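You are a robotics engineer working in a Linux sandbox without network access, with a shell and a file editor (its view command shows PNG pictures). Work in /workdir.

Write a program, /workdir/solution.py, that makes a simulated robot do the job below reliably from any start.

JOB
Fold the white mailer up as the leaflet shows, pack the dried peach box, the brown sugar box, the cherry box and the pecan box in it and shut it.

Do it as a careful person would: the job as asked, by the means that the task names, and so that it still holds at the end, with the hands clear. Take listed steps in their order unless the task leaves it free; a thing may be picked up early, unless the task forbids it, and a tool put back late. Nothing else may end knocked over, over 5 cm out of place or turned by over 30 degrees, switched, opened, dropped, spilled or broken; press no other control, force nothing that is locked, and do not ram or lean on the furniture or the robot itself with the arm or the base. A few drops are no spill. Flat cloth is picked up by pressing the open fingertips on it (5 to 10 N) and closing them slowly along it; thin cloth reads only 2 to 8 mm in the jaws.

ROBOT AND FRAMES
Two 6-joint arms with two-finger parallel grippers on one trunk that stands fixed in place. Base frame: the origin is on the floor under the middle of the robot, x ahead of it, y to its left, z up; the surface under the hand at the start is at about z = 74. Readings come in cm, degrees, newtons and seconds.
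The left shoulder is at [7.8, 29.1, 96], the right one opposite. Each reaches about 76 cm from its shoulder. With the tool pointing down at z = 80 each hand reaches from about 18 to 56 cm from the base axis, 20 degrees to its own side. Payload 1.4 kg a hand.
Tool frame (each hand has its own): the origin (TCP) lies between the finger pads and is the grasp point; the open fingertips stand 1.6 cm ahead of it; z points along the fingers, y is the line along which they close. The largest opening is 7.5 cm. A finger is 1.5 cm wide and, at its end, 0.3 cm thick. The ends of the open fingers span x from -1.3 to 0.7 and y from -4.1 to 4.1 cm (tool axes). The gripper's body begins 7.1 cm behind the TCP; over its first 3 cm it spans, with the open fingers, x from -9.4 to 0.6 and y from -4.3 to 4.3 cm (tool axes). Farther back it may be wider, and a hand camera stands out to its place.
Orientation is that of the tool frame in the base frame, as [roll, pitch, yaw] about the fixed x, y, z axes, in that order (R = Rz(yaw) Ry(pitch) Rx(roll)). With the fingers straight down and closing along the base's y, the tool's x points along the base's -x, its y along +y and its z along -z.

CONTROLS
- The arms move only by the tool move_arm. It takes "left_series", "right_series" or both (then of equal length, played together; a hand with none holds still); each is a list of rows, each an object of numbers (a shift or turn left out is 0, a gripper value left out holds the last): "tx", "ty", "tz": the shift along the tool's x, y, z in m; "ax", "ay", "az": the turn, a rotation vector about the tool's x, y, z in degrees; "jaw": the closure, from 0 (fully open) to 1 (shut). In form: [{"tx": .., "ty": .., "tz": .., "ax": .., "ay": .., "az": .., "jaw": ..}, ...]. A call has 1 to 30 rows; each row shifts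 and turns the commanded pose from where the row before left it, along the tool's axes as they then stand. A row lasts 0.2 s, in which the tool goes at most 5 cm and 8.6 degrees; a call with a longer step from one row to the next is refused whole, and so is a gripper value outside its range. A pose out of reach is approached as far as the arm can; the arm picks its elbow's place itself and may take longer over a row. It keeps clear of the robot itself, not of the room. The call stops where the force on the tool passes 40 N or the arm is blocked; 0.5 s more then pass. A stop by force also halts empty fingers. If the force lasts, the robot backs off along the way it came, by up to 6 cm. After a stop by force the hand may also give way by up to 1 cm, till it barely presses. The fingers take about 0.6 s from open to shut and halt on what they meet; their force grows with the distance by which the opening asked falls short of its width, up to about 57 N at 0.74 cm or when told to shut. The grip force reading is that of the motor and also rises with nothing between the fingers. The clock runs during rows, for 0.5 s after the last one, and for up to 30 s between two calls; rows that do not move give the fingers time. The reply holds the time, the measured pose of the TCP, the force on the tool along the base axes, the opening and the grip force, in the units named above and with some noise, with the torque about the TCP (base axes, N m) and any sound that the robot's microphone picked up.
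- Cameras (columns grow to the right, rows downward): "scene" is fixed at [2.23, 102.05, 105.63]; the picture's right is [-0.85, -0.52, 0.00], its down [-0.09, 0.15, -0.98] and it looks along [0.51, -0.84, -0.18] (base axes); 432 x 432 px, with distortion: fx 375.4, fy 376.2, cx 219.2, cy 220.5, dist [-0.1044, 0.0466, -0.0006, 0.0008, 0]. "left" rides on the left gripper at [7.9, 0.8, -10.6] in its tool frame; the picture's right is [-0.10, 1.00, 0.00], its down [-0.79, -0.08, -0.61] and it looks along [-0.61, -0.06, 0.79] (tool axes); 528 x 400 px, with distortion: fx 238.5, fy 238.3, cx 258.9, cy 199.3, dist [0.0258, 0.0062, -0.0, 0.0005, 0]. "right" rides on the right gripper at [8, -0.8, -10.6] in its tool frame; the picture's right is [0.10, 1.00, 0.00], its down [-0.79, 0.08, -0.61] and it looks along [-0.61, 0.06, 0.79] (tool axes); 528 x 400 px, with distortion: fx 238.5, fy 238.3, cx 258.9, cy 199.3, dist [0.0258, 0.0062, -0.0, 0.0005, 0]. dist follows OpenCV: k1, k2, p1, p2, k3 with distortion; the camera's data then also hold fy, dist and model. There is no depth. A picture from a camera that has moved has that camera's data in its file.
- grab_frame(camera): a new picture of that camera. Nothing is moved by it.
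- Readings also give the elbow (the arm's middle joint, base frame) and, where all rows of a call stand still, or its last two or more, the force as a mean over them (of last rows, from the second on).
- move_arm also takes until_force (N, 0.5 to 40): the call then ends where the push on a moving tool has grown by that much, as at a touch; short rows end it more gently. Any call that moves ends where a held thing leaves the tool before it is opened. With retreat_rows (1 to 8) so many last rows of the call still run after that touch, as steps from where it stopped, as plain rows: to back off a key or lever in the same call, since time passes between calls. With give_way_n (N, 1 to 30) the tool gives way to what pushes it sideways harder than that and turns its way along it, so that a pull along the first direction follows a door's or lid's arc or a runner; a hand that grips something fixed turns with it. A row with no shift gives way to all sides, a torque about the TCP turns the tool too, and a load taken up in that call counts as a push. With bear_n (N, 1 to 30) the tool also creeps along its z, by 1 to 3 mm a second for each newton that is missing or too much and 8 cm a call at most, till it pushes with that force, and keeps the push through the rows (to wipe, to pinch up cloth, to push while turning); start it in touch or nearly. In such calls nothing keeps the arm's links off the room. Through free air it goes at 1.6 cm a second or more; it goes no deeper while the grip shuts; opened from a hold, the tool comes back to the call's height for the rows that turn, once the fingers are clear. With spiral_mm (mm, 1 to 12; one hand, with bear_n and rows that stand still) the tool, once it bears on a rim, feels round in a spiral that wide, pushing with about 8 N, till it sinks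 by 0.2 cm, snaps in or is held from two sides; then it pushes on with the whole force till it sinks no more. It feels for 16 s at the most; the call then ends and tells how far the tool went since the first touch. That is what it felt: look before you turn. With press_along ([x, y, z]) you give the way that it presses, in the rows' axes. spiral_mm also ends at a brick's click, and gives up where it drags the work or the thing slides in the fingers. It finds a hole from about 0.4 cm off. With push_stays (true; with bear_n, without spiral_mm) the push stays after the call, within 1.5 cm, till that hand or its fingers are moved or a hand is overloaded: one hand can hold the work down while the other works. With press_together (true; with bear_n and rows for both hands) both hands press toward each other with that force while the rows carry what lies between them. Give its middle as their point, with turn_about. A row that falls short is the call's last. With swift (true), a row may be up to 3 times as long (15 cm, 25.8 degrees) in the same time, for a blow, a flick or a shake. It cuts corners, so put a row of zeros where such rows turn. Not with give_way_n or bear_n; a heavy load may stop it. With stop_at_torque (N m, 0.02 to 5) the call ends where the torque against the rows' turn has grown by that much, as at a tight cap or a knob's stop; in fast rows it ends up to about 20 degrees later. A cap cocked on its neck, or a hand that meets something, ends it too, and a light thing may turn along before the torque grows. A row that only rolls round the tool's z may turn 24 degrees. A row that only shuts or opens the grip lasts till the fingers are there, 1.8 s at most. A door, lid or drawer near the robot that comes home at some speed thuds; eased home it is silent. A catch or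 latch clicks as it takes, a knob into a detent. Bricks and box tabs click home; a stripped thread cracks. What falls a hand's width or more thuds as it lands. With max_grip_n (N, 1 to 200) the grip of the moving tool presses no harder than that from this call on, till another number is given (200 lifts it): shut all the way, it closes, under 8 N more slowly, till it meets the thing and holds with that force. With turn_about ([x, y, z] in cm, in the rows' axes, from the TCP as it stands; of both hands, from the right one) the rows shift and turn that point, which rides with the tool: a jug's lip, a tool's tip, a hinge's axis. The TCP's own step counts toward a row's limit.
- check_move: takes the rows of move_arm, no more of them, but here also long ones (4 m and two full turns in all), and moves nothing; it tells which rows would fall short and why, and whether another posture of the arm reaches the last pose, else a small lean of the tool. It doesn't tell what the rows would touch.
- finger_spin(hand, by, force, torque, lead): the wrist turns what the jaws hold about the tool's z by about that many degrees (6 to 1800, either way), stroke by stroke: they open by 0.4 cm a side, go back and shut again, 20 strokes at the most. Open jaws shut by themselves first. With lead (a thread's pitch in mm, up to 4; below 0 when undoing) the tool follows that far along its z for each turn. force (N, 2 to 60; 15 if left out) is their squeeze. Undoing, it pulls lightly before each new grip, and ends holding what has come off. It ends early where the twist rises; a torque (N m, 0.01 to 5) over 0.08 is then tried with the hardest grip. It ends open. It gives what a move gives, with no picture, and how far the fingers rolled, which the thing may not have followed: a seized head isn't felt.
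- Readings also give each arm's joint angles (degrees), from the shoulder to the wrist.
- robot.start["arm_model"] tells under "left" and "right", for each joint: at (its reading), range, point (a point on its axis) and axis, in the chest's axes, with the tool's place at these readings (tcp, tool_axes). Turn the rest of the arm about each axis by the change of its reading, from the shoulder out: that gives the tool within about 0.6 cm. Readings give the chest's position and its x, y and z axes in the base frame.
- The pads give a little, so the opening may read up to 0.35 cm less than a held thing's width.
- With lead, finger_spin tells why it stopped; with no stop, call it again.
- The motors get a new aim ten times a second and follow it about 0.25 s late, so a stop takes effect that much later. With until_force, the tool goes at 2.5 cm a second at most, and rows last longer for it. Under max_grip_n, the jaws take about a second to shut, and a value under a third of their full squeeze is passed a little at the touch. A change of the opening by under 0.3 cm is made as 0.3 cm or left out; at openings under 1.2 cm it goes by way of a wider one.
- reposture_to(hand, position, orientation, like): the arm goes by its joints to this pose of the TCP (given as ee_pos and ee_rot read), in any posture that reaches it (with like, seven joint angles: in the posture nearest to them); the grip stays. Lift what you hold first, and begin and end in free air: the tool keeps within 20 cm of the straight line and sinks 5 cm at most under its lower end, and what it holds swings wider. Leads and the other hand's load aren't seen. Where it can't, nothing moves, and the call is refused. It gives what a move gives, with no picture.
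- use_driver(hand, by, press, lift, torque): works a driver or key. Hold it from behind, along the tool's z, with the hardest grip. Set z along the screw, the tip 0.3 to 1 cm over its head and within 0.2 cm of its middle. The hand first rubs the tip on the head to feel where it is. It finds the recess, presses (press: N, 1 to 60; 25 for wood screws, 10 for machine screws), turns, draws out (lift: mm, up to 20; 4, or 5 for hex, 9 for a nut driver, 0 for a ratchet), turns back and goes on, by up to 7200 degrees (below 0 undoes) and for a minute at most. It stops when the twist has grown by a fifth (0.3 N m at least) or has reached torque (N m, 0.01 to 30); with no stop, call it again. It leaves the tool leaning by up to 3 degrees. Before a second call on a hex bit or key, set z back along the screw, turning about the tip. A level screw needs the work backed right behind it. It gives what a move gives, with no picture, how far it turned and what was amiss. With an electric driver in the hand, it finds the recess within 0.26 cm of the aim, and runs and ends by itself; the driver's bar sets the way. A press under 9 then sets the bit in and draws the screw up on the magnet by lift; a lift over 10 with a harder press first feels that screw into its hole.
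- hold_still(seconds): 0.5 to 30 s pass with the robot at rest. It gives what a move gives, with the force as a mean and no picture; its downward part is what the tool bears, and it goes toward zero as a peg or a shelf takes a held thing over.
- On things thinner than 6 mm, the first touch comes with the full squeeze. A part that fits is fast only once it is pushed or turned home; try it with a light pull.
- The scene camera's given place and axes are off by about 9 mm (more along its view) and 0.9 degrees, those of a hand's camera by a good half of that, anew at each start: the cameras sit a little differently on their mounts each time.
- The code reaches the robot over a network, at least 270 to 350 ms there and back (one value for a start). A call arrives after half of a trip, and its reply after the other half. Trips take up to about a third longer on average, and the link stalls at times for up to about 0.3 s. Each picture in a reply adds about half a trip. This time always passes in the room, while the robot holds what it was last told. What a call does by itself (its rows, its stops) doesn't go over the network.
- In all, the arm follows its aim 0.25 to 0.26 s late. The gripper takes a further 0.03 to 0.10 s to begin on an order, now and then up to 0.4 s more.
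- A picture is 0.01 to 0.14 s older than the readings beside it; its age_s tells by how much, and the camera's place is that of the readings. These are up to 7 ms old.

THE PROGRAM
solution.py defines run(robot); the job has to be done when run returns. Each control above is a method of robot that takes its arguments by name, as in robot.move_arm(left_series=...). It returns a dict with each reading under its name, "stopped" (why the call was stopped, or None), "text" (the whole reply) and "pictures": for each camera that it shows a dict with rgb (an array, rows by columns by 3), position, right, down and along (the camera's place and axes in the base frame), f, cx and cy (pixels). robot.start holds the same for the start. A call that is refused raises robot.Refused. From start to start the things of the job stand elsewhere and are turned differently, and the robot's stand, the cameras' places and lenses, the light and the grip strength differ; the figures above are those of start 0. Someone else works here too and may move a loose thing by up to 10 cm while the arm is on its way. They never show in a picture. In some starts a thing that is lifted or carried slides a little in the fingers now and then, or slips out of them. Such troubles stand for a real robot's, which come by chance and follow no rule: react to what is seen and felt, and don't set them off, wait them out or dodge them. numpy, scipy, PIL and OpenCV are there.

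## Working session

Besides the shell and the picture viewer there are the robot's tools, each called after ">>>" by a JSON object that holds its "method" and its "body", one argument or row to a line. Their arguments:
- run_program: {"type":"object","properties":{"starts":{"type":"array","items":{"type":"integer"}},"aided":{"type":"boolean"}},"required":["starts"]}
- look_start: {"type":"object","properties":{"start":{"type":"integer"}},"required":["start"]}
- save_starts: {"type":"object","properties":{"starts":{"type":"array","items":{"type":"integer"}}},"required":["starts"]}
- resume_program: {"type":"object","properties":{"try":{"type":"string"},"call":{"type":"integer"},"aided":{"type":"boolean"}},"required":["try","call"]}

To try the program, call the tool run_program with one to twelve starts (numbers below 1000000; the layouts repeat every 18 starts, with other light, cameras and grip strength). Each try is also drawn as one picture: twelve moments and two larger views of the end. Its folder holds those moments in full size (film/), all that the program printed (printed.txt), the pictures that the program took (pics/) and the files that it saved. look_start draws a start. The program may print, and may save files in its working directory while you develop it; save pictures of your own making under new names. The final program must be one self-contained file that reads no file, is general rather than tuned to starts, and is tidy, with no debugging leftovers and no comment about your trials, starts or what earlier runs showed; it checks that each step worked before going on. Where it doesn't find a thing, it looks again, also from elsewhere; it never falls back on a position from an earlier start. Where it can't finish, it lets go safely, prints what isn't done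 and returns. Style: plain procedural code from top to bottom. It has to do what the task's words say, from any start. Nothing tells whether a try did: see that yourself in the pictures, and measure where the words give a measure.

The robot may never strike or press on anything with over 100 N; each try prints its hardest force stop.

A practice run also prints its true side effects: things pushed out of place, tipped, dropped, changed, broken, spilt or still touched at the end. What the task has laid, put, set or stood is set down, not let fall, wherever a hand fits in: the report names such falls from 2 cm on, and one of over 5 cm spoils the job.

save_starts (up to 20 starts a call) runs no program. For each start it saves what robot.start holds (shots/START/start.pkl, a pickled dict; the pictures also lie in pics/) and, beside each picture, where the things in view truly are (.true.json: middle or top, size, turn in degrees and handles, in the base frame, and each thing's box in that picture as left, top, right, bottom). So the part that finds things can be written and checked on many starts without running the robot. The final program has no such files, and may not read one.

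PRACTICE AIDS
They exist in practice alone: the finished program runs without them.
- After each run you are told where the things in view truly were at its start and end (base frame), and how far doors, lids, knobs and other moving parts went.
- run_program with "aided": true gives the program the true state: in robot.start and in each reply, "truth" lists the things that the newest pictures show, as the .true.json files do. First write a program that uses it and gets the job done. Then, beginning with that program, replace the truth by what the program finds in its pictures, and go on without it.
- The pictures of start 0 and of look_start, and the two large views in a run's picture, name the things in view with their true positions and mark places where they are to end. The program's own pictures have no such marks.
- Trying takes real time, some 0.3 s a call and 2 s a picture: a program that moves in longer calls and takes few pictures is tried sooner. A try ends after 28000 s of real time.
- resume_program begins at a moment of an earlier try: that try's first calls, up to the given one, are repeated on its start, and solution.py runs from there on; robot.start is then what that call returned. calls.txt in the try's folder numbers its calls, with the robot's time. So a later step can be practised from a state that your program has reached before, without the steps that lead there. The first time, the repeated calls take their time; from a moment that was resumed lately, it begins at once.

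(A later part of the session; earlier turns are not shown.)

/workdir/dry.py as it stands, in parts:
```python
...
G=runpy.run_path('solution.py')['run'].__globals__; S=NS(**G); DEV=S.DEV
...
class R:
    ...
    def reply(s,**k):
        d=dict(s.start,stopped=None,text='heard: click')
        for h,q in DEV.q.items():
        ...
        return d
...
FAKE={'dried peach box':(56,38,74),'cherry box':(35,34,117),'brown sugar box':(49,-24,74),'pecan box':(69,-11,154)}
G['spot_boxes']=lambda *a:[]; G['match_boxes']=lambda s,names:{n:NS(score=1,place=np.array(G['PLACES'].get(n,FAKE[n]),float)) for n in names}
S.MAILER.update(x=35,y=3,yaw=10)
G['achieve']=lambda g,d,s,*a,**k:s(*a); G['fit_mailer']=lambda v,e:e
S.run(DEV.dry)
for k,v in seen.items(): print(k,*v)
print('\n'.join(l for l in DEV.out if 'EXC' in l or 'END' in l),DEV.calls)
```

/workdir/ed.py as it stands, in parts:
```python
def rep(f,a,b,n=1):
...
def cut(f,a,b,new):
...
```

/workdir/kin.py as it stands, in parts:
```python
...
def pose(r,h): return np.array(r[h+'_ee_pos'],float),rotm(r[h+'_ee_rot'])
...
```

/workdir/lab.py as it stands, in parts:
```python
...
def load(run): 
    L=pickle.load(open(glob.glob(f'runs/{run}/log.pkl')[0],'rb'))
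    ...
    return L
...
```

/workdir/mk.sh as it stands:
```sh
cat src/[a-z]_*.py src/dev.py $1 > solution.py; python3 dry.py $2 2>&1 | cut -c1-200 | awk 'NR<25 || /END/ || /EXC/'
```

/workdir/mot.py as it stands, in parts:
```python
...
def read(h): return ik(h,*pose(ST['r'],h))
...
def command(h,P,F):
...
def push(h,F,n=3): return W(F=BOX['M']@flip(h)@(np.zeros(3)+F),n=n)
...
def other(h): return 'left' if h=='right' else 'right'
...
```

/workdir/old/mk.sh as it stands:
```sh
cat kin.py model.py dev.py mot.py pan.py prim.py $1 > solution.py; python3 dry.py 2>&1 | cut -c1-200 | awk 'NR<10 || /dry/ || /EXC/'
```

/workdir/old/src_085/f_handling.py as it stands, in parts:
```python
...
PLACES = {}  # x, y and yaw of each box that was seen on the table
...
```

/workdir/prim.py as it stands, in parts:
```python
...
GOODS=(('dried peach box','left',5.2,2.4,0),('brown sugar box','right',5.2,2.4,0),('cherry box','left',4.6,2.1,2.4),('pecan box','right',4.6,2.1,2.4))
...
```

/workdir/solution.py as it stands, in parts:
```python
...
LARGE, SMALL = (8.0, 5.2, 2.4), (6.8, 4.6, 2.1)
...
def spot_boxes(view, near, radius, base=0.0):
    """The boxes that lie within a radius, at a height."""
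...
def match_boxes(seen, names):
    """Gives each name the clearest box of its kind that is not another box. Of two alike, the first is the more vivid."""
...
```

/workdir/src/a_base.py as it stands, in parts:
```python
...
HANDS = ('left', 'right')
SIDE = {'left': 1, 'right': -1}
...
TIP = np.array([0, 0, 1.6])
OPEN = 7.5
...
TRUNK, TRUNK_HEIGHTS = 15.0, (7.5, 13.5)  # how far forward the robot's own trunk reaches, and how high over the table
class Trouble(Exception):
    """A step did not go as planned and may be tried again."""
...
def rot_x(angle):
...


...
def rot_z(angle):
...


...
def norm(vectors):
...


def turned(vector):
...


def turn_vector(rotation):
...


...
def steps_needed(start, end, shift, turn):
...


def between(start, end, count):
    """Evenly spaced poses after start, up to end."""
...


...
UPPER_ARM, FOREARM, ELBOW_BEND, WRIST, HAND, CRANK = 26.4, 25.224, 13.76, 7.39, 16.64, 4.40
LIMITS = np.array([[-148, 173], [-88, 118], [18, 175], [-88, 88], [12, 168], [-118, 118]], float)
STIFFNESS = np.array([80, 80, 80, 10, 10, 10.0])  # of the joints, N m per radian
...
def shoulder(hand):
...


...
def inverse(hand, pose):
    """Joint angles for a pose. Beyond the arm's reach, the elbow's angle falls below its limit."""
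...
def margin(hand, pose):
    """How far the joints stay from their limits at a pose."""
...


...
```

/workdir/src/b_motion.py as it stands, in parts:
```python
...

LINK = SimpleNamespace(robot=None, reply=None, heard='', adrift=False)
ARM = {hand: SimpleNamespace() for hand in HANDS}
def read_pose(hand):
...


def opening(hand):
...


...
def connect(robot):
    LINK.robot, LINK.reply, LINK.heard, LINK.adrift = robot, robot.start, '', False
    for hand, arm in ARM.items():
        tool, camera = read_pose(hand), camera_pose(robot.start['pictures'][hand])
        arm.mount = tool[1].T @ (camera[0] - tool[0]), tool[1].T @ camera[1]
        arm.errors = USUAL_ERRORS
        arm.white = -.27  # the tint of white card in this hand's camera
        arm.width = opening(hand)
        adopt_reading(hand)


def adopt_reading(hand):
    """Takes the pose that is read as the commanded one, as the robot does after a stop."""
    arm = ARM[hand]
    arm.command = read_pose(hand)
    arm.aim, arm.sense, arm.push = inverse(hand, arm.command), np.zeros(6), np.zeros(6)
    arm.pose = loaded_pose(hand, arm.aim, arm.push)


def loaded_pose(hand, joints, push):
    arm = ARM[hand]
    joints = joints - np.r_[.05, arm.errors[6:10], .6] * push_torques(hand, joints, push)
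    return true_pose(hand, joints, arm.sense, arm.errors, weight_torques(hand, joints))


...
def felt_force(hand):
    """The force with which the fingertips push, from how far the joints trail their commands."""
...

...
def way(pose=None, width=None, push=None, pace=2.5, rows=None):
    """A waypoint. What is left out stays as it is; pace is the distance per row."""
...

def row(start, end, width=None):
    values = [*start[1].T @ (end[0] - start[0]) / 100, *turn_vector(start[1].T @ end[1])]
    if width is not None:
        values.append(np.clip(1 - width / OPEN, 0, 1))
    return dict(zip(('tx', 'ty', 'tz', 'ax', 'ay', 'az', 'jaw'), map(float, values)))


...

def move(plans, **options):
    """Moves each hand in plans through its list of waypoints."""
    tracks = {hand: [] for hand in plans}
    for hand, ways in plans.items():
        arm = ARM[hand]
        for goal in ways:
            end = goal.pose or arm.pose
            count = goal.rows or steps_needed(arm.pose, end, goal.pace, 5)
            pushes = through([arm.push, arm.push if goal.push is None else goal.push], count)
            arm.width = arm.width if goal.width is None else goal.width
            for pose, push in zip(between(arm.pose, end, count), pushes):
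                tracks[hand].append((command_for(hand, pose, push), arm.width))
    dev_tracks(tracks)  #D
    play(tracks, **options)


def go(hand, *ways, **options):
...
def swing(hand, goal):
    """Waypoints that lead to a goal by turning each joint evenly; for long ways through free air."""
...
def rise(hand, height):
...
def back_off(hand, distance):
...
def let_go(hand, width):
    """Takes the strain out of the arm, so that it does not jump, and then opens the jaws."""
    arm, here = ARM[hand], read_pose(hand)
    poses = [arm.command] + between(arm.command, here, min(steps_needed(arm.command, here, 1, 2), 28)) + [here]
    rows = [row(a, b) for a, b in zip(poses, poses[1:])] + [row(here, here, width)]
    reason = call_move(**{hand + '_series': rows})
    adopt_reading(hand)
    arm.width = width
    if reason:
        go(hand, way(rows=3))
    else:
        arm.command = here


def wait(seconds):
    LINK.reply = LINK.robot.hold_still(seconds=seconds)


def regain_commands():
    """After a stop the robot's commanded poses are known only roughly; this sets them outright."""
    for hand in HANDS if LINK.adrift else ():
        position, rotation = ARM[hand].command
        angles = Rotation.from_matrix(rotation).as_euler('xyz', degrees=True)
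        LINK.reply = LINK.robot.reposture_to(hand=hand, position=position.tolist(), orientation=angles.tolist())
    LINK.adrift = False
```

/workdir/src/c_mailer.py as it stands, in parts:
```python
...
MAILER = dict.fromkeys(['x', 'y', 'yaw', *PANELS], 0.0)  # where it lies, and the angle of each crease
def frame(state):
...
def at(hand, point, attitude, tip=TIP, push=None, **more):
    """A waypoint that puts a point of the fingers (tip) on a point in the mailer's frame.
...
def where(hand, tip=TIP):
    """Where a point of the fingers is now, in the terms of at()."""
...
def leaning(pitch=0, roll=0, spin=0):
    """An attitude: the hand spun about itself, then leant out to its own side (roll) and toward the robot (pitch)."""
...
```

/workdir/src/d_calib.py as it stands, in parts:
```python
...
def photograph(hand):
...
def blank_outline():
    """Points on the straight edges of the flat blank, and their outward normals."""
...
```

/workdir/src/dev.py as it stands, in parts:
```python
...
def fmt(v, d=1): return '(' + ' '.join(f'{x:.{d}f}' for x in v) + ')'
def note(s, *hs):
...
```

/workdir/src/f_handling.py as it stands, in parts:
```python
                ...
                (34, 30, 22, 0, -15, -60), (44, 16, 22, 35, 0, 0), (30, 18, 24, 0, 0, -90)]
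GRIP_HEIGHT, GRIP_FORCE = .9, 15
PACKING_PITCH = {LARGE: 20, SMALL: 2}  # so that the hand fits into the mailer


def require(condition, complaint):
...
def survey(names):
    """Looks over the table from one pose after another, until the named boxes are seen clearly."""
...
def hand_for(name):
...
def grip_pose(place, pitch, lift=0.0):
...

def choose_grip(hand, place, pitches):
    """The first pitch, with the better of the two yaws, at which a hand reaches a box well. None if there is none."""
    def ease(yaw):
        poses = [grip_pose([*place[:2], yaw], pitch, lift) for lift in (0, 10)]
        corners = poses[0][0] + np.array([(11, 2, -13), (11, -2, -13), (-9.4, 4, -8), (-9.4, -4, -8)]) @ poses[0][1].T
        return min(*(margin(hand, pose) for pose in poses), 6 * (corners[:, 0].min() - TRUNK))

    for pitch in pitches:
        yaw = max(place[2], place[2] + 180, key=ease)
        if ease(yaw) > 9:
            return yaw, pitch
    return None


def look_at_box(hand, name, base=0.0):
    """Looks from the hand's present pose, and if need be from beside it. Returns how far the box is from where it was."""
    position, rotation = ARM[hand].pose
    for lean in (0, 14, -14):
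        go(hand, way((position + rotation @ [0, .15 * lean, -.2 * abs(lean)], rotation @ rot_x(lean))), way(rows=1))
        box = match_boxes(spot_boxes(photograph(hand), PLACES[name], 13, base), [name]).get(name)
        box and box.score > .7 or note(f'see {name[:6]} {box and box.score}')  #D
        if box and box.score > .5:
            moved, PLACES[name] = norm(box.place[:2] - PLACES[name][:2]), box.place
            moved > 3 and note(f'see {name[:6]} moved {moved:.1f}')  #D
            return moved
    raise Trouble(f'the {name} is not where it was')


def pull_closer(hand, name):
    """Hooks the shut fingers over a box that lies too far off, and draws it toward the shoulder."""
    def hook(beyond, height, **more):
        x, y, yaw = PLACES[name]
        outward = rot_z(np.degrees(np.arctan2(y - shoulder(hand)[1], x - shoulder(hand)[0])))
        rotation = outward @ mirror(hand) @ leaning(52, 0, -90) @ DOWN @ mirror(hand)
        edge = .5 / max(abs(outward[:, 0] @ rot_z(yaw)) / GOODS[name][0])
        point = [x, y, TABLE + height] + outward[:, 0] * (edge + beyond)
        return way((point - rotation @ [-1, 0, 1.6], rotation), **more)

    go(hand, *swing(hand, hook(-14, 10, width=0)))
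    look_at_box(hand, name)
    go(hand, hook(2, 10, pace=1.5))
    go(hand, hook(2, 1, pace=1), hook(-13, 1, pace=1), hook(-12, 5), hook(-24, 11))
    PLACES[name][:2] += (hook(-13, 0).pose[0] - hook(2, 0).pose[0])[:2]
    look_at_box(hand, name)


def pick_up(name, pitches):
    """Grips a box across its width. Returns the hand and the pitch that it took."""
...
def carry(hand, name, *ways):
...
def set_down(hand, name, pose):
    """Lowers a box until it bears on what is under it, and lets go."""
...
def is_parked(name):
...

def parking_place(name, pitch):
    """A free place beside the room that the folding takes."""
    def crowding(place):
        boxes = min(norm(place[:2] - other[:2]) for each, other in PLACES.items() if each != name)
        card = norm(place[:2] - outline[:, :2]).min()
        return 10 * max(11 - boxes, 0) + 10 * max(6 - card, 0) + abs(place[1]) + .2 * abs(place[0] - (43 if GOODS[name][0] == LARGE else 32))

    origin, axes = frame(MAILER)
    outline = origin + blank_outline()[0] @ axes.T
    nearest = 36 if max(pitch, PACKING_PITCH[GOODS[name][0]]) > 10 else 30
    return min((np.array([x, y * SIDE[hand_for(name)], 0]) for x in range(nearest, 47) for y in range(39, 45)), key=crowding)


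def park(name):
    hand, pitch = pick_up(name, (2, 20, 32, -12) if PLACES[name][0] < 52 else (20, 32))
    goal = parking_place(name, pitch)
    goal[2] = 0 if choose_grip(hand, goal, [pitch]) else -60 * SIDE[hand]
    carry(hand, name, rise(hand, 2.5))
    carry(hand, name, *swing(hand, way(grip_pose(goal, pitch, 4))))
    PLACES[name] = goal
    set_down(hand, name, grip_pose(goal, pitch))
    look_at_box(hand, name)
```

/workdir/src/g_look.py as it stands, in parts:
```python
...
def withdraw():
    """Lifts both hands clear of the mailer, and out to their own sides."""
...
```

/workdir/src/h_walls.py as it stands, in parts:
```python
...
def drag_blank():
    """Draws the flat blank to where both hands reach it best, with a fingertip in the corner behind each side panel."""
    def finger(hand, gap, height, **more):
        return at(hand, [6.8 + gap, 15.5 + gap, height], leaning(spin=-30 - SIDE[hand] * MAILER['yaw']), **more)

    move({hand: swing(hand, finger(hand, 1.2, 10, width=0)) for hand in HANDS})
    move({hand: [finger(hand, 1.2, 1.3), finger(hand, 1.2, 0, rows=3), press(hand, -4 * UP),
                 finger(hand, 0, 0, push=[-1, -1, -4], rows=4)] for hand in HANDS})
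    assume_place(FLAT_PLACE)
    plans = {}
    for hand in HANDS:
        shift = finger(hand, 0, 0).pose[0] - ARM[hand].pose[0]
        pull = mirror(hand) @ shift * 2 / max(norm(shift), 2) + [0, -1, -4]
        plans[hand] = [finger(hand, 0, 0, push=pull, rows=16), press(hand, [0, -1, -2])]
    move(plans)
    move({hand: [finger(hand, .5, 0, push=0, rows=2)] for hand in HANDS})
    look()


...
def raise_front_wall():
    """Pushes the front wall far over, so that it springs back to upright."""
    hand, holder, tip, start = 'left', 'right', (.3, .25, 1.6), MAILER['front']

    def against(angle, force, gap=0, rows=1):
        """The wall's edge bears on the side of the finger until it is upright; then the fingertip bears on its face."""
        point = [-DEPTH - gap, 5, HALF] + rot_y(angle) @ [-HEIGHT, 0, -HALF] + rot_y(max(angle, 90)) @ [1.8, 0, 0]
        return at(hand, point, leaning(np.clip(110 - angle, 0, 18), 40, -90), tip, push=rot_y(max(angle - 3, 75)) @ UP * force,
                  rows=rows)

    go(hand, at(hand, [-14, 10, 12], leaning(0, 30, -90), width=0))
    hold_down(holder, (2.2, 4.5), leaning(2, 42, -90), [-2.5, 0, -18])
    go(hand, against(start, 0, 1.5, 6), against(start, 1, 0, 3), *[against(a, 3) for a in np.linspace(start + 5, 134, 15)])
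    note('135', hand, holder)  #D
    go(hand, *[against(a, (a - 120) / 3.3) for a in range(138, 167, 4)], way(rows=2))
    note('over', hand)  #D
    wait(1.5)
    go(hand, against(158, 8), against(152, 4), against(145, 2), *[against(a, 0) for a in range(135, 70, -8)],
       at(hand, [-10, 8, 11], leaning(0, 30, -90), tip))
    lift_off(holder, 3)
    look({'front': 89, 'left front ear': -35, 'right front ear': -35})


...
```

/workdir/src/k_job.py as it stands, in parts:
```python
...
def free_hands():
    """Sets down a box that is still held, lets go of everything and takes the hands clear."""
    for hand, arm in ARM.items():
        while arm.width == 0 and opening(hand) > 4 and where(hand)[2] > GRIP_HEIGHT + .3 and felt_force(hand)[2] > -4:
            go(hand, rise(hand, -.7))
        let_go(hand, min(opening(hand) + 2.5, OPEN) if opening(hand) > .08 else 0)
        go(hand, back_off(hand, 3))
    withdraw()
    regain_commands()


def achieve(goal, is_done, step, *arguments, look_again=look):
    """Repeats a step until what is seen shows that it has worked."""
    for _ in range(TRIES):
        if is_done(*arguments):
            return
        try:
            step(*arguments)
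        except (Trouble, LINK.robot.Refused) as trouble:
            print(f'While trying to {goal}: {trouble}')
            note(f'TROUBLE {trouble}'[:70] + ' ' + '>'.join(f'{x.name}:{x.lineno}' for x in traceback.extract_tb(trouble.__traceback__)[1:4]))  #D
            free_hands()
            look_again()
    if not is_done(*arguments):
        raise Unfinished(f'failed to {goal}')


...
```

```bash
cd /workdir; export OMP_NUM_THREADS=1; cat > t.py <<'E'
from ed import *
rep('a_base.py','[18, 175]','[28, 175]')
rep('b_motion.py','''        arm.width = opening(hand)
        adopt_reading(hand)
''','''        arm.command, arm.width = tool, opening(hand)
        adopt_reading(hand)
''')
cut('b_motion.py','def adopt_reading','def loaded_pose','''def adopt_reading(hand):
    """Lets the next motion begin where the hand is, with no push."""
    arm = ARM[hand]
    arm.aim, arm.sense, arm.push = inverse(hand, read_pose(hand)), np.zeros(6), np.zeros(6)
    arm.pose = loaded_pose(hand, arm.aim, arm.push)


''')
cut('b_motion.py','def row(','def move(','''def row(start, end, width):
    values = [*start[1].T @ (end[0] - start[0]) / 100, *turn_vector(start[1].T @ end[1])]
    if width is not None:
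        values.append(np.clip(1 - width / OPEN, 0, 1))
    return dict(zip(('tx', 'ty', 'tz', 'ax', 'ay', 'az', 'jaw'), map(float, values)))


def rows_for(tracks):
    """The rows for one call. A track is a hand's list of (commanded pose, opening)."""
    series = {}
    for hand, track in tracks.items():
        starts = [ARM[hand].command] + [pose for pose, _ in track]
        series[hand + '_series'] = [row(start, *step) for start, step in zip(starts, track[:ROWS])]
    return series


def subdivide(tracks):
    """Makes tracks equally long, with no step longer than a row may be."""
    length = max(map(len, tracks.values()))
    coarse = {hand: [(ARM[hand].command, 0)] + track + track[-1:] * length for hand, track in tracks.items()}
    fine = {hand: [] for hand in tracks}
    for i in range(length):
        count = max(steps_needed(track[i][0], track[i + 1][0], 4.8, 8.4) for track in coarse.values())
        for hand, track in coarse.items():
            fine[hand] += [(pose, track[i + 1][1]) for pose in between(track[i][0], track[i + 1][0], count)]
    return fine


def keep_clear(tracks):
    """Where an arm would meet the other one or the trunk, leans its wrist away about the fingertips."""
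    for _ in range(6):
        tracks = subdivide(tracks)
        verdict = LINK.robot.check_move(**rows_for(tracks))['text']
        faults = re.findall(r'(left|right) hand would fall short: row (\\d+)(.*)', verdict)
        if not faults:
            return tracks
        note('LEAN ' + verdict[:130].replace('\\n', ' '))  #D
        for hand, first, cause in faults:
            away = np.array([-3 * SIDE[hand], 0, 0] if 'other arm' in cause else [0, 3, 0])
            for i, ((position, rotation), width) in enumerate(tracks.get(hand, [])):
                leant = turned(away * min((i + 1) / int(first), 1)) @ rotation
                tracks[hand][i] = (position + (rotation - leant) @ TIP, leant), width
    raise Trouble(verdict)


def play(tracks, **options):
    """Plays the tracks of one or both hands together."""
    while any(tracks.values()):
        tracks = keep_clear(tracks)
        ends = {hand: tracks.get(hand, [(arm.command, None)])[-1:] for hand, arm in ARM.items()}
        LINK.reply = LINK.robot.move_arm(**rows_for(tracks), **options)
        lines = LINK.reply['text'].splitlines()
        LINK.heard += ' '.join(line for line in lines if 'heard' in line)
        reason = LINK.reply['stopped'] or ' '.join(line for line in lines if 'out of reach' in line)
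        last = int(re.search(r'row (\\d+)', f'{reason} row {ROWS}')[1])
        for hand, arm in ARM.items():
            arm.command = read_pose(hand) if LINK.reply['stopped'] else tracks.get(hand, ends[hand])[:last][-1][0]
        reason and note('STOP ' + ('left' if 'left the tool' in reason else reason[:170]))  #D
        if not reason:
            tracks = {hand: track[last:] for hand, track in tracks.items()}
        elif 'left the tool' in reason:
            # Card that gives way between closing jaws ends the call too. Grips are checked by their width.
            tracks = {hand: tracks.get(hand, [])[last - 1:] or ends[hand] for hand in HANDS}
        else:
            raise Trouble(reason)


''')
cut('b_motion.py','    poses = [arm.command] + between(arm.command, here','def wait','''    poses = between(arm.command, here, steps_needed(arm.command, here, 1, 2)) + [here]
    play({hand: [(pose, None) for pose in poses] + [(here, width)]})
    adopt_reading(hand)
    arm.width = width


''')
cut('b_motion.py','    for hand in HANDS if LINK.adrift',None,'''    for hand, arm in ARM.items():
        angles = Rotation.from_matrix(arm.command[1]).as_euler('xyz', degrees=True)
        LINK.reply = LINK.robot.reposture_to(hand=hand, position=arm.command[0].tolist(), orientation=angles.tolist(),
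                                             like=np.insert(inverse(hand, arm.command), 2, 0).tolist())


''')
rep('b_motion.py',"LINK = SimpleNamespace(robot=None, reply=None, heard='', adrift=False)","ROWS = 30  # in one call, at most\nLINK = SimpleNamespace(robot=None, reply=None, heard='')")
rep('b_motion.py',"LINK.robot, LINK.reply, LINK.heard, LINK.adrift = robot, robot.start, '', False","LINK.robot, LINK.reply = robot, robot.start")
cut('k_job.py','    for hand, arm in ARM.items():','def achieve','''    for hand, arm in ARM.items():
        let_go(hand, arm.width)
        for _ in range(20):
            if arm.width == 0 and opening(hand) > 4 and where(hand)[2] > GRIP_HEIGHT + .3 and felt_force(hand)[2] > -4:
                go(hand, rise(hand, -.7))
        let_go(hand, min(opening(hand) + 2.5, OPEN) if opening(hand) > .08 else 0)
    for hand in HANDS:
        with suppress(Trouble):
            go(hand, back_off(hand, 3))
    withdraw()
    with suppress(LINK.robot.Refused):
        regain_commands()


''')
cut('f_handling.py','    position, rotation = ARM[hand].pose\n    for lean in','def pull_closer','''    (position, rotation), seen = ARM[hand].pose, []
    for lean in (0, 14, -14):
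        go(hand, way((position + rotation @ [0, .15 * lean, -.2 * abs(lean)], rotation @ rot_x(lean))), way(rows=1))
        seen += spot_boxes(photograph(hand), PLACES[name], 13, base)
        box = match_boxes(seen, [name]).get(name)
        box and box.score > .7 or note(f'see {name[:6]} {box and box.score}')  #D
        if box and box.score > .5:
            break
    require(box, f'the {name} is not where it was')
    moved, PLACES[name] = norm(box.place[:2] - PLACES[name][:2]), box.place
    moved > 3 and note(f'see {name[:6]} moved {moved:.1f}')  #D
    return moved


''')
cut('f_handling.py','def parking_place',None,'''def parking_place(name, pitch):
    """A free place beside the room that the folding takes, where the box can be set down and picked up again."""
    def crowding(place):
        boxes = min(norm(place[:2] - other[:2]) for each, other in PLACES.items() if each != name)
        card = norm(place[:2] - outline[:, :2]).min()
        detour = abs(place[1]) + .4 * abs(place[0] - (46 if size == LARGE else 34)) + abs(place[2]) / 10
        return 10 * max(11 - boxes, 0) + 10 * max(6 - card, 0) + detour

    hand, size, (origin, axes) = hand_for(name), GOODS[name][0], frame(MAILER)
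    outline = origin + blank_outline()[0] @ axes.T
    places = np.mgrid[28:51, 39:49, -60:1:30].reshape(3, -1).T * [1.0, SIDE[hand], SIDE[hand]]
    return next(place for place in sorted(places, key=crowding)
                if min(ease(hand, place, pitch), ease(hand, place, PACKING_PITCH[size])) > EASY + 5)


def park(name):
    hand, pitch = pick_up(name, (2, 20, 32, -12) if PLACES[name][0] < 52 else (20, 32))
    goal = parking_place(name, pitch)
    carry(hand, name, rise(hand, 2.5))
    carry(hand, name, *swing(hand, way(grip_pose(goal, pitch, 4))))
    PLACES[name] = goal
    set_down(hand, name, grip_pose(goal, pitch))
    look_at_box(hand, name)


''')
cut('f_handling.py','def choose_grip','def look_at_box','''def ease(hand, place, pitch):
    """How far a grip keeps the joints from their limits and the hand from the trunk."""
    poses = [grip_pose(place, pitch, lift) for lift in (0, 10)]
    corners = poses[0][0] + np.array([(11, 2, -13), (11, -2, -13), (-9.4, 4, -8), (-9.4, -4, -8)]) @ poses[0][1].T
    return min(*(margin(hand, pose) for pose in poses), 6 * (corners[:, 0].min() - TRUNK - .5))


def choose_grip(hand, place, pitches):
    """The first pitch, with the better of the two yaws, at which a hand reaches a box well. None if there is none."""
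    for pitch in pitches:
        spare, yaw = max((ease(hand, [*place[:2], yaw], pitch), yaw) for yaw in (place[2], place[2] + 180))
        if spare > EASY:
            return yaw, pitch
    return None


''')
rep('f_handling.py','GRIP_HEIGHT, GRIP_FORCE = .9, 15\n','GRIP_HEIGHT, GRIP_FORCE = .9, 15\nEASY = 6  # the least ease of a grip\n')
cut('h_walls.py','''        return at(hand, [6.8 + gap''','''    move({hand: swing(hand, finger''','''        far = norm((at(hand, [6.8, 15.5, 0], leaning()).pose[0] - shoulder(hand))[:2])
        attitude = rot_z(-SIDE[hand] * MAILER['yaw']) @ leaning(np.clip(2 * (far - 41), 0, 30), 0, -30)
        return at(hand, [6.8 + gap, 15.5 + gap, height], attitude, **more)

''')
rep('h_walls.py','wait(1.5)','wait(1.1)'); rep('h_walls.py','wait(3)','wait(2.6)')
E
python3 t.py
python3 - <<'E'
s=open('/workdir/dry.py').read()
s=s.replace("S.MAILER.update(x=35,y=3,yaw=10)","""S.MAILER.update(x=35,y=3,yaw=10)
if sys.argv[-1].isdigit():
    import json,glob; T={}
    for f in glob.glob(f'shots/{sys.argv[-1]}/**/*.true.json',recursive=True):
        t=json.load(open(f)); T.update({x['name']:x for x in (t if isinstance(t,list) else t['things'])})
    FAKE.update({n:(*T[n]['centre'][:2],T[n]['yaw']%180) for n in FAKE}); m=T['white mailer']; S.MAILER.update(x=m['centre'][0],y=m['centre'][1],yaw=m['yaw']+90)
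    def main(robot):
        S.connect(robot); S.survey(S.GOODS); o=[]
        for n in sorted(FAKE,key=lambda n:FAKE[n][0]):
            if not S.is_parked(n): o.append(n[:3]+('' if S.choose_grip(S.hand_for(n),S.PLACES[n],(2,20,32,-12)) else '*')); S.park(n); assert S.is_parked(n)
        S.drag_blank(); print(sys.argv[-1],o,{n[:3]:S.fmt(p,0) for n,p in S.PLACES.items()})
    G['main']=main""")
open('/workdir/dry.py','w').write(s)
E
sh mk.sh x0.py | grep -v FAR; for s in $(seq 0 17); do python3 dry.py $s 2>&1 | grep -v -e FAR -e END | cut -c1-200; done
```

```text
The mailer is folded, packed and shut.
ARMS shut_mailer:1701>tuck_flap:1624>lead:1612 0.7 4
END real 8 cpu 8 666
0 ['dri', 'pec', 'che', 'bro*'] {'dri': '(46 39 0)', 'bro': '(46 -39 -0)', 'che': '(34 39 0)', 'pec': '(34 -39 -0)'}
1 ['bro', 'che', 'pec', 'dri'] {'dri': '(46 39 0)', 'bro': '(39 -39 -0)', 'che': '(34 39 0)', 'pec': '(50 -39 -0)'}
2 ['pec', 'che', 'bro', 'dri'] {'dri': '(46 39 0)', 'bro': '(46 -39 -0)', 'che': '(34 39 0)', 'pec': '(34 -39 -0)'}
3 ['pec', 'che', 'bro'] {'dri': '(44 47 53)', 'bro': '(46 -39 -0)', 'che': '(33 42 0)', 'pec': '(34 -39 -0)'}
4 ['bro', 'dri', 'pec*'] {'dri': '(40 39 0)', 'bro': '(46 -39 -0)', 'che': '(51 42 81)', 'pec': '(34 -39 -0)'}
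5 ['che', 'bro', 'dri'] {'dri': '(46 39 0)', 'bro': '(46 -39 -0)', 'che': '(34 39 0)', 'pec': '(34 -37 79)'}
6 ['che', 'bro', 'pec*'] {'dri': '(46 46 73)', 'bro': '(46 -39 -0)', 'che': '(34 39 0)', 'pec': '(34 -39 -0)'}
7 ['dri', 'bro', 'pec', 'che'] {'dri': '(46 39 0)', 'bro': '(43 -39 -0)', 'che': '(34 39 0)', 'pec': '(32 -39 30)'}
8 ['che', 'pec', 'bro*'] {'dri': '(43 42 165)', 'bro': '(46 -39 -0)', 'che': '(32 39 0)', 'pec': '(34 -39 -0)'}
9 ['che', 'dri', 'pec', 'bro'] {'dri': '(46 39 0)', 'bro': '(46 -39 -0)', 'che': '(34 39 0)', 'pec': '(34 -40 -0)'}
10 ['bro', 'pec', 'che'] {'dri': '(43 42 103)', 'bro': '(46 -39 -0)', 'che': '(32 42 -30)', 'pec': '(34 -39 -0)'}
11 ['dri', 'che', 'bro', 'pec'] {'dri': '(43 39 0)', 'bro': '(46 -39 -0)', 'che': '(32 39 0)', 'pec': '(34 -39 -0)'}
12 ['dri', 'pec', 'che', 'bro'] {'dri': '(46 39 0)', 'bro': '(46 -39 -0)', 'che': '(34 39 0)', 'pec': '(34 -39 -0)'}
13 ['bro', 'che', 'pec*'] {'dri': '(46 41 174)', 'bro': '(46 -39 -0)', 'che': '(34 41 0)', 'pec': '(34 -39 -0)'}
14 ['pec'] {'dri': '(37 40 111)', 'bro': '(49 -43 169)', 'che': '(48 40 4)', 'pec': '(34 -39 -0)'}
15 ['dri', 'pec', 'che', 'bro*'] {'dri': '(46 39 0)', 'bro': '(46 -39 -0)', 'che': '(34 39 0)', 'pec': '(34 -39 -0)'}
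16 ['pec', 'che', 'bro'] {'dri': '(44 45 131)', 'bro': '(46 -39 -0)', 'che': '(33 43 0)', 'pec': '(34 -39 -0)'}
17 ['che', 'pec'] {'dri': '(43 42 36)', 'bro': '(45 -39 104)', 'che': '(32 39 0)', 'pec': '(34 -39 30)'}
```

```bash
cd /workdir; export OMP_NUM_THREADS=1; sh mk.sh x0.py | grep -v FAR
```

```text
The mailer is folded, packed and shut.
ARMS shut_mailer:1701>tuck_flap:1624>lead:1612 0.7 4
END real 7 cpu 7 666
```

>>> {"method": "run_program", "body": {
  "starts": [3,14,17,18,19,20,22,23,24,25,26,27],
  "aided": true
}}

```text
start 3: the program ran to its end; ended at 1161 s after 736 calls; force stops 0; side effects: none; picture: runs/088_start3/film.png
truly, at the start (base frame, cm): white mailer middle [41.4, 12.7, 74.1], turned -93.0 degrees; dried peach box middle [43.8, 47.1, 75.2], turned -127.0 degrees; white mailer inside top [41.8, 12.7, 74.3], turned -93.0 degrees; brown sugar box middle [59.0, -24.7, 75.2], turned -115.0 degrees; cherry box middle [56.9, 33.0, 75.0], turned 15.0 degrees; pecan box middle [48.6, -16.8, 75.0], turned -150.0 degrees; white mailer left front ear middle [32.4, 25.5, 74.1], turned to -0.0 degrees (shut 90.0, open 0.0); white mailer front wall middle [31.6, 13.3, 74.1], turned to 0.0 degrees (shut 90.0, open 0.0); white mailer left outer wall middle [42.2, 26.2, 74.1], turned to 0.0 degrees (shut 90.0, open 0.0); white mailer left wall top middle [42.4, 30.2, 74.1], turned to 0.0 degrees (shut 90.0, open 0.0); white mailer left inner wall middle [42.6, 34.1, 74.1], turned to 0.0 degrees (shut 90.0, open 0.0); white mailer left back ear middle [51.8, 24.4, 74.1], turned to 0.0 degrees (shut 90.0, open 0.0); white mailer right front ear middle [31.0, 1.0, 74.1], turned to -0.0 degrees (shut 90.0, open 0.0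); white mailer back wall middle [51.2, 12.1, 74.1], turned to -0.0 degrees (shut 90.0, open 0.0); white mailer right outer wall middle [40.6, -0.8, 74.1], turned to -0.0 degrees (shut 90.0, open 0.0); white mailer right wall top middle [40.4, -4.8, 74.1], turned to 0.0 degrees (shut 90.0, open 0.0)
truly, at the end (base frame, cm): white mailer left wall top middle [40.4, 9.7, 81.5], turned to 82.4 degrees (shut 90.0, open 0.0); white mailer right wall top middle [39.1, -9.3, 81.5], turned to 80.2 degrees (shut 90.0, open 0.0); white mailer left lid wing middle [40.5, 8.9, 78.5], turned to 89.2 degrees (shut 90.0, open 0.0); white mailer left outer wall middle [40.5, 10.0, 77.8], turned to 89.7 degrees (shut 90.0, open 0.0); white mailer right lid wing middle [39.3, -8.5, 78.5], turned to 89.2 degrees (shut 90.0, open 0.0); white mailer left inner wall middle [40.4, 9.3, 77.9], turned to 97.0 degrees (shut 90.0, open 0.0); white mailer right outer wall middle [39.1, -9.6, 77.8], turned to 89.7 degrees (shut 90.0, open 0.0); white mailer right inner wall middle [39.1, -8.9, 78.0], turned to 99.1 degrees (shut 90.0, open 0.0); white mailer lid middle [39.8, 0.2, 81.2], turned to 91.5 degrees (shut 90.0, open 0.0); white mailer back wall middle [45.9, -0.2, 77.8], turned to 90.7 degrees (shut 90.0, open 0.0); white mailer front wall middle [33.6, 0.6, 77.8], turned to 89.6 degrees (shut 90.0, open 0.0)
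truly, parts that move: white mailer left front ear turns from 90 (shut) to 0 (open) degrees: -0 at the start, -75.7 to 163.1 on the way, 89.6 at the end; white mailer front wall turns from 90 (shut) to 0 (open) degrees: 0 at the start, -0.1 to 160.6 on the way, 89.6 at the end; white mailer left outer wall turns from 90 (shut) to 0 (open) degrees: 0 at the start, 0 to 90.6 on the way, 89.7 at the end; white mailer left wall top turns from 90 (shut) to 0 (open) degrees: 0 at the start, 0 to 96.7 on the way, 82.4 at the end; white mailer left inner wall turns from 90 (shut) to 0 (open) degrees: 0 at the start, 0 to 110.8 on the way, 97 at the end; white mailer left back ear turns from 90 (shut) to 0 (open) degrees: 0 at the start, -78.9 to 163.8 on the way, 89.6 at the end; white mailer right front ear turns from 90 (shut) to 0 (open) degrees: -0 at the start, -75.7 to 167.2 on the way, 89.6 at the end; white mailer back wall turns from 90 (shut) to 0 (open) degrees: -0 at the start, -0 to 161.9 on the way, 90.7 at the end
The mailer is folded, packed and shut.

start 14: the program ran to its end; ended at 1092 s after 690 calls; force stops 0; side effects: none; picture: runs/088_start14/film.png
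truly, at the start (base frame, cm): white mailer middle [26.9, 5.1, 74.1], turned -94.0 degrees; dried peach box middle [36.9, 40.5, 75.2], turned 111.0 degrees; white mailer inside top [27.3, 5.1, 74.3], turned -94.0 degrees; brown sugar box middle [49.3, -42.6, 75.2], turned 169.0 degrees; cherry box middle [48.5, 40.4, 75.0], turned 4.0 degrees; pecan box middle [48.1, -20.8, 75.0], turned -94.0 degrees; white mailer left wall top middle [28.2, 22.6, 74.1], turned to 0.0 degrees (shut 90.0, open 0.0); white mailer left inner wall middle [28.5, 26.5, 74.1], turned to 0.0 degrees (shut 90.0, open 0.0); white mailer left outer wall middle [27.9, 18.6, 74.1], turned to 0.0 degrees (shut 90.0, open 0.0); white mailer left back ear middle [37.5, 16.6, 74.1], turned to 0.0 degrees (shut 90.0, open 0.0); white mailer left lid wing middle [47.2, 15.1, 74.1], turned to 0.0 degrees (shut 90.0, open 0.0); white mailer back wall middle [36.7, 4.4, 74.1], turned to -0.0 degrees (shut 90.0, open 0.0); white mailer lid middle [46.3, 3.7, 74.1], turned to -0.0 degrees (shut 90.0, open 0.0); white mailer right inner wall middle [25.3, -16.2, 74.1], turned to 0.0 degrees (shut 90.0, open 0.0); white mailer tuck flap middle [55.6, 3.0, 74.1], turned to -0.0 degrees (shut 90.0, open 0.0); white mailer right back ear middle [35.7, -7.8, 74.1], turned to 0.0 degrees (shut 90.0, open 0.0)
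truly, at the end (base frame, cm): white mailer left wall top middle [39.9, 9.0, 81.4], turned to 92.8 degrees (shut 90.0, open 0.0); white mailer right wall top middle [38.7, -10.0, 81.5], turned to 80.7 degrees (shut 90.0, open 0.0); white mailer left lid wing middle [40.0, 8.2, 78.5], turned to 89.2 degrees (shut 90.0, open 0.0); white mailer right lid wing middle [38.9, -9.2, 78.5], turned to 89.2 degrees (shut 90.0, open 0.0); white mailer left outer wall middle [40.0, 9.4, 77.8], turned to 89.6 degrees (shut 90.0, open 0.0); white mailer left inner wall middle [39.9, 8.7, 77.8], turned to 86.6 degrees (shut 90.0, open 0.0); white mailer right outer wall middle [38.7, -10.3, 77.8], turned to 89.7 degrees (shut 90.0, open 0.0); white mailer right inner wall middle [38.7, -9.6, 78.0], turned to 98.7 degrees (shut 90.0, open 0.0); white mailer lid middle [39.4, -0.5, 81.2], turned to 91.3 degrees (shut 90.0, open 0.0); white mailer back wall middle [45.4, -0.9, 77.8], turned to 90.9 degrees (shut 90.0, open 0.0); white mailer front wall middle [33.1, -0.1, 77.8], turned to 89.4 degrees (shut 90.0, open 0.0); mailer leaflet middle [70.2, 39.2, 87.3], turned -89.0 degrees
truly, parts that move: white mailer left wall top turns from 90 (shut) to 0 (open) degrees: 0 at the start, 0 to 92.9 on the way, 92.8 at the end; white mailer left inner wall turns from 90 (shut) to 0 (open) degrees: 0 at the start, 0 to 109.2 on the way, 86.6 at the end; white mailer left outer wall turns from 90 (shut) to 0 (open) degrees: 0 at the start, 0 to 90.5 on the way, 89.6 at the end; white mailer left back ear turns from 90 (shut) to 0 (open) degrees: 0 at the start, -78.9 to 162.5 on the way, 89.6 at the end; white mailer left lid wing turns from 90 (shut) to 0 (open) degrees: 0 at the start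, 0 to 89.3 on the way, 89.2 at the end; white mailer back wall turns from 90 (shut) to 0 (open) degrees: -0 at the start, -0 to 161.9 on the way, 90.9 at the end; white mailer lid turns from 90 (shut) to 0 (open) degrees: -0 at the start, -90.1 to 91.3 on the way, 91.3 at the end; white mailer right inner wall turns from 90 (shut) to 0 (open) degrees: 0 at the start, 0 to 111.4 on the way, 98.7 at the end
The mailer is folded, packed and shut.

start 17: the program ran to its end; ended at 1121 s after 708 calls; force stops 0; side effects: none; picture: runs/088_start17/film.png
truly, at the start (base frame, cm): white mailer middle [33.7, 5.8, 74.1], turned -90.0 degrees; dried peach box middle [43.2, 41.7, 75.2], turned 36.0 degrees; white mailer inside top [34.1, 5.8, 74.3], turned -90.0 degrees; brown sugar box middle [45.3, -39.0, 75.2], turned 104.0 degrees; cherry box middle [51.1, 27.8, 75.0], turned -132.0 degrees; pecan box middle [61.4, -20.5, 75.0], turned 58.0 degrees; white mailer right wall top middle [33.7, -11.7, 74.1], turned to 0.0 degrees (shut 90.0, open 0.0); white mailer right outer wall middle [33.7, -7.7, 74.1], turned to -0.0 degrees (shut 90.0, open 0.0); white mailer right inner wall middle [33.6, -15.6, 74.1], turned to 0.0 degrees (shut 90.0, open 0.0); white mailer right front ear middle [24.0, -6.4, 74.1], turned to -0.0 degrees (shut 90.0, open 0.0); white mailer right back ear middle [43.3, -6.5, 74.1], turned to 0.0 degrees (shut 90.0, open 0.0); white mailer left outer wall middle [33.8, 19.3, 74.1], turned to 0.0 degrees (shut 90.0, open 0.0); white mailer left front ear middle [24.1, 18.1, 74.1], turned to -0.0 degrees (shut 90.0, open 0.0); white mailer front wall middle [24.0, 5.8, 74.1], turned to 0.0 degrees (shut 90.0, open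 0.0); white mailer left wall top middle [33.8, 23.3, 74.1], turned to 0.0 degrees (shut 90.0, open 0.0); white mailer left back ear middle [43.5, 18.0, 74.1], turned to 0.0 degrees (shut 90.0, open 0.0)
truly, at the end (base frame, cm): white mailer left wall top middle [40.0, 9.4, 81.5], turned to 82.0 degrees (shut 90.0, open 0.0); white mailer right wall top middle [38.2, -9.5, 81.5], turned to 80.6 degrees (shut 90.0, open 0.0); white mailer left lid wing middle [40.1, 8.6, 78.5], turned to 89.2 degrees (shut 90.0, open 0.0); white mailer right lid wing middle [38.4, -8.8, 78.5], turned to 89.2 degrees (shut 90.0, open 0.0); white mailer left outer wall middle [40.1, 9.8, 77.8], turned to 89.7 degrees (shut 90.0, open 0.0); white mailer left inner wall middle [40.0, 9.1, 77.9], turned to 97.4 degrees (shut 90.0, open 0.0); white mailer right outer wall middle [38.2, -9.8, 77.8], turned to 89.7 degrees (shut 90.0, open 0.0); white mailer right inner wall middle [38.2, -9.1, 78.0], turned to 98.8 degrees (shut 90.0, open 0.0); white mailer lid middle [39.2, 0.0, 81.2], turned to 91.5 degrees (shut 90.0, open 0.0); white mailer back wall middle [45.2, -0.6, 77.8], turned to 90.7 degrees (shut 90.0, open 0.0); white mailer front wall middle [33.0, 0.6, 77.8], turned to 89.5 degrees (shut 90.0, open 0.0); mailer leaflet middle [71.0, 35.3, 87.3], turned -89.0 degrees
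truly, parts that move: white mailer right wall top turns from 90 (shut) to 0 (open) degrees: 0 at the start, 0 to 99.7 on the way, 80.6 at the end; white mailer right outer wall turns from 90 (shut) to 0 (open) degrees: -0 at the start, -0.4 to 90.3 on the way, 89.7 at the end; white mailer right inner wall turns from 90 (shut) to 0 (open) degrees: 0 at the start, -1.5 to 110.2 on the way, 98.8 at the end; white mailer right front ear turns from 90 (shut) to 0 (open) degrees: -0 at the start, -75 to 162.4 on the way, 89.6 at the end; white mailer right back ear turns from 90 (shut) to 0 (open) degrees: 0 at the start, -78.9 to 152.3 on the way, 89.6 at the end; white mailer left outer wall turns from 90 (shut) to 0 (open) degrees: 0 at the start, 0 to 90.6 on the way, 89.7 at the end; white mailer left front ear turns from 90 (shut) to 0 (open) degrees: -0 at the start, -75 to 165.2 on the way, 89.6 at the end; white mailer front wall turns from 90 (shut) to 0 (open) degrees: 0 at the start, 0 to 160.4 on the way, 89.5 at the end
The mailer is folded, packed and shut.

start 18: the program ran to its end; ended at 1133 s after 752 calls; force stops 0; side effects: none; picture: runs/088_start18/film.png
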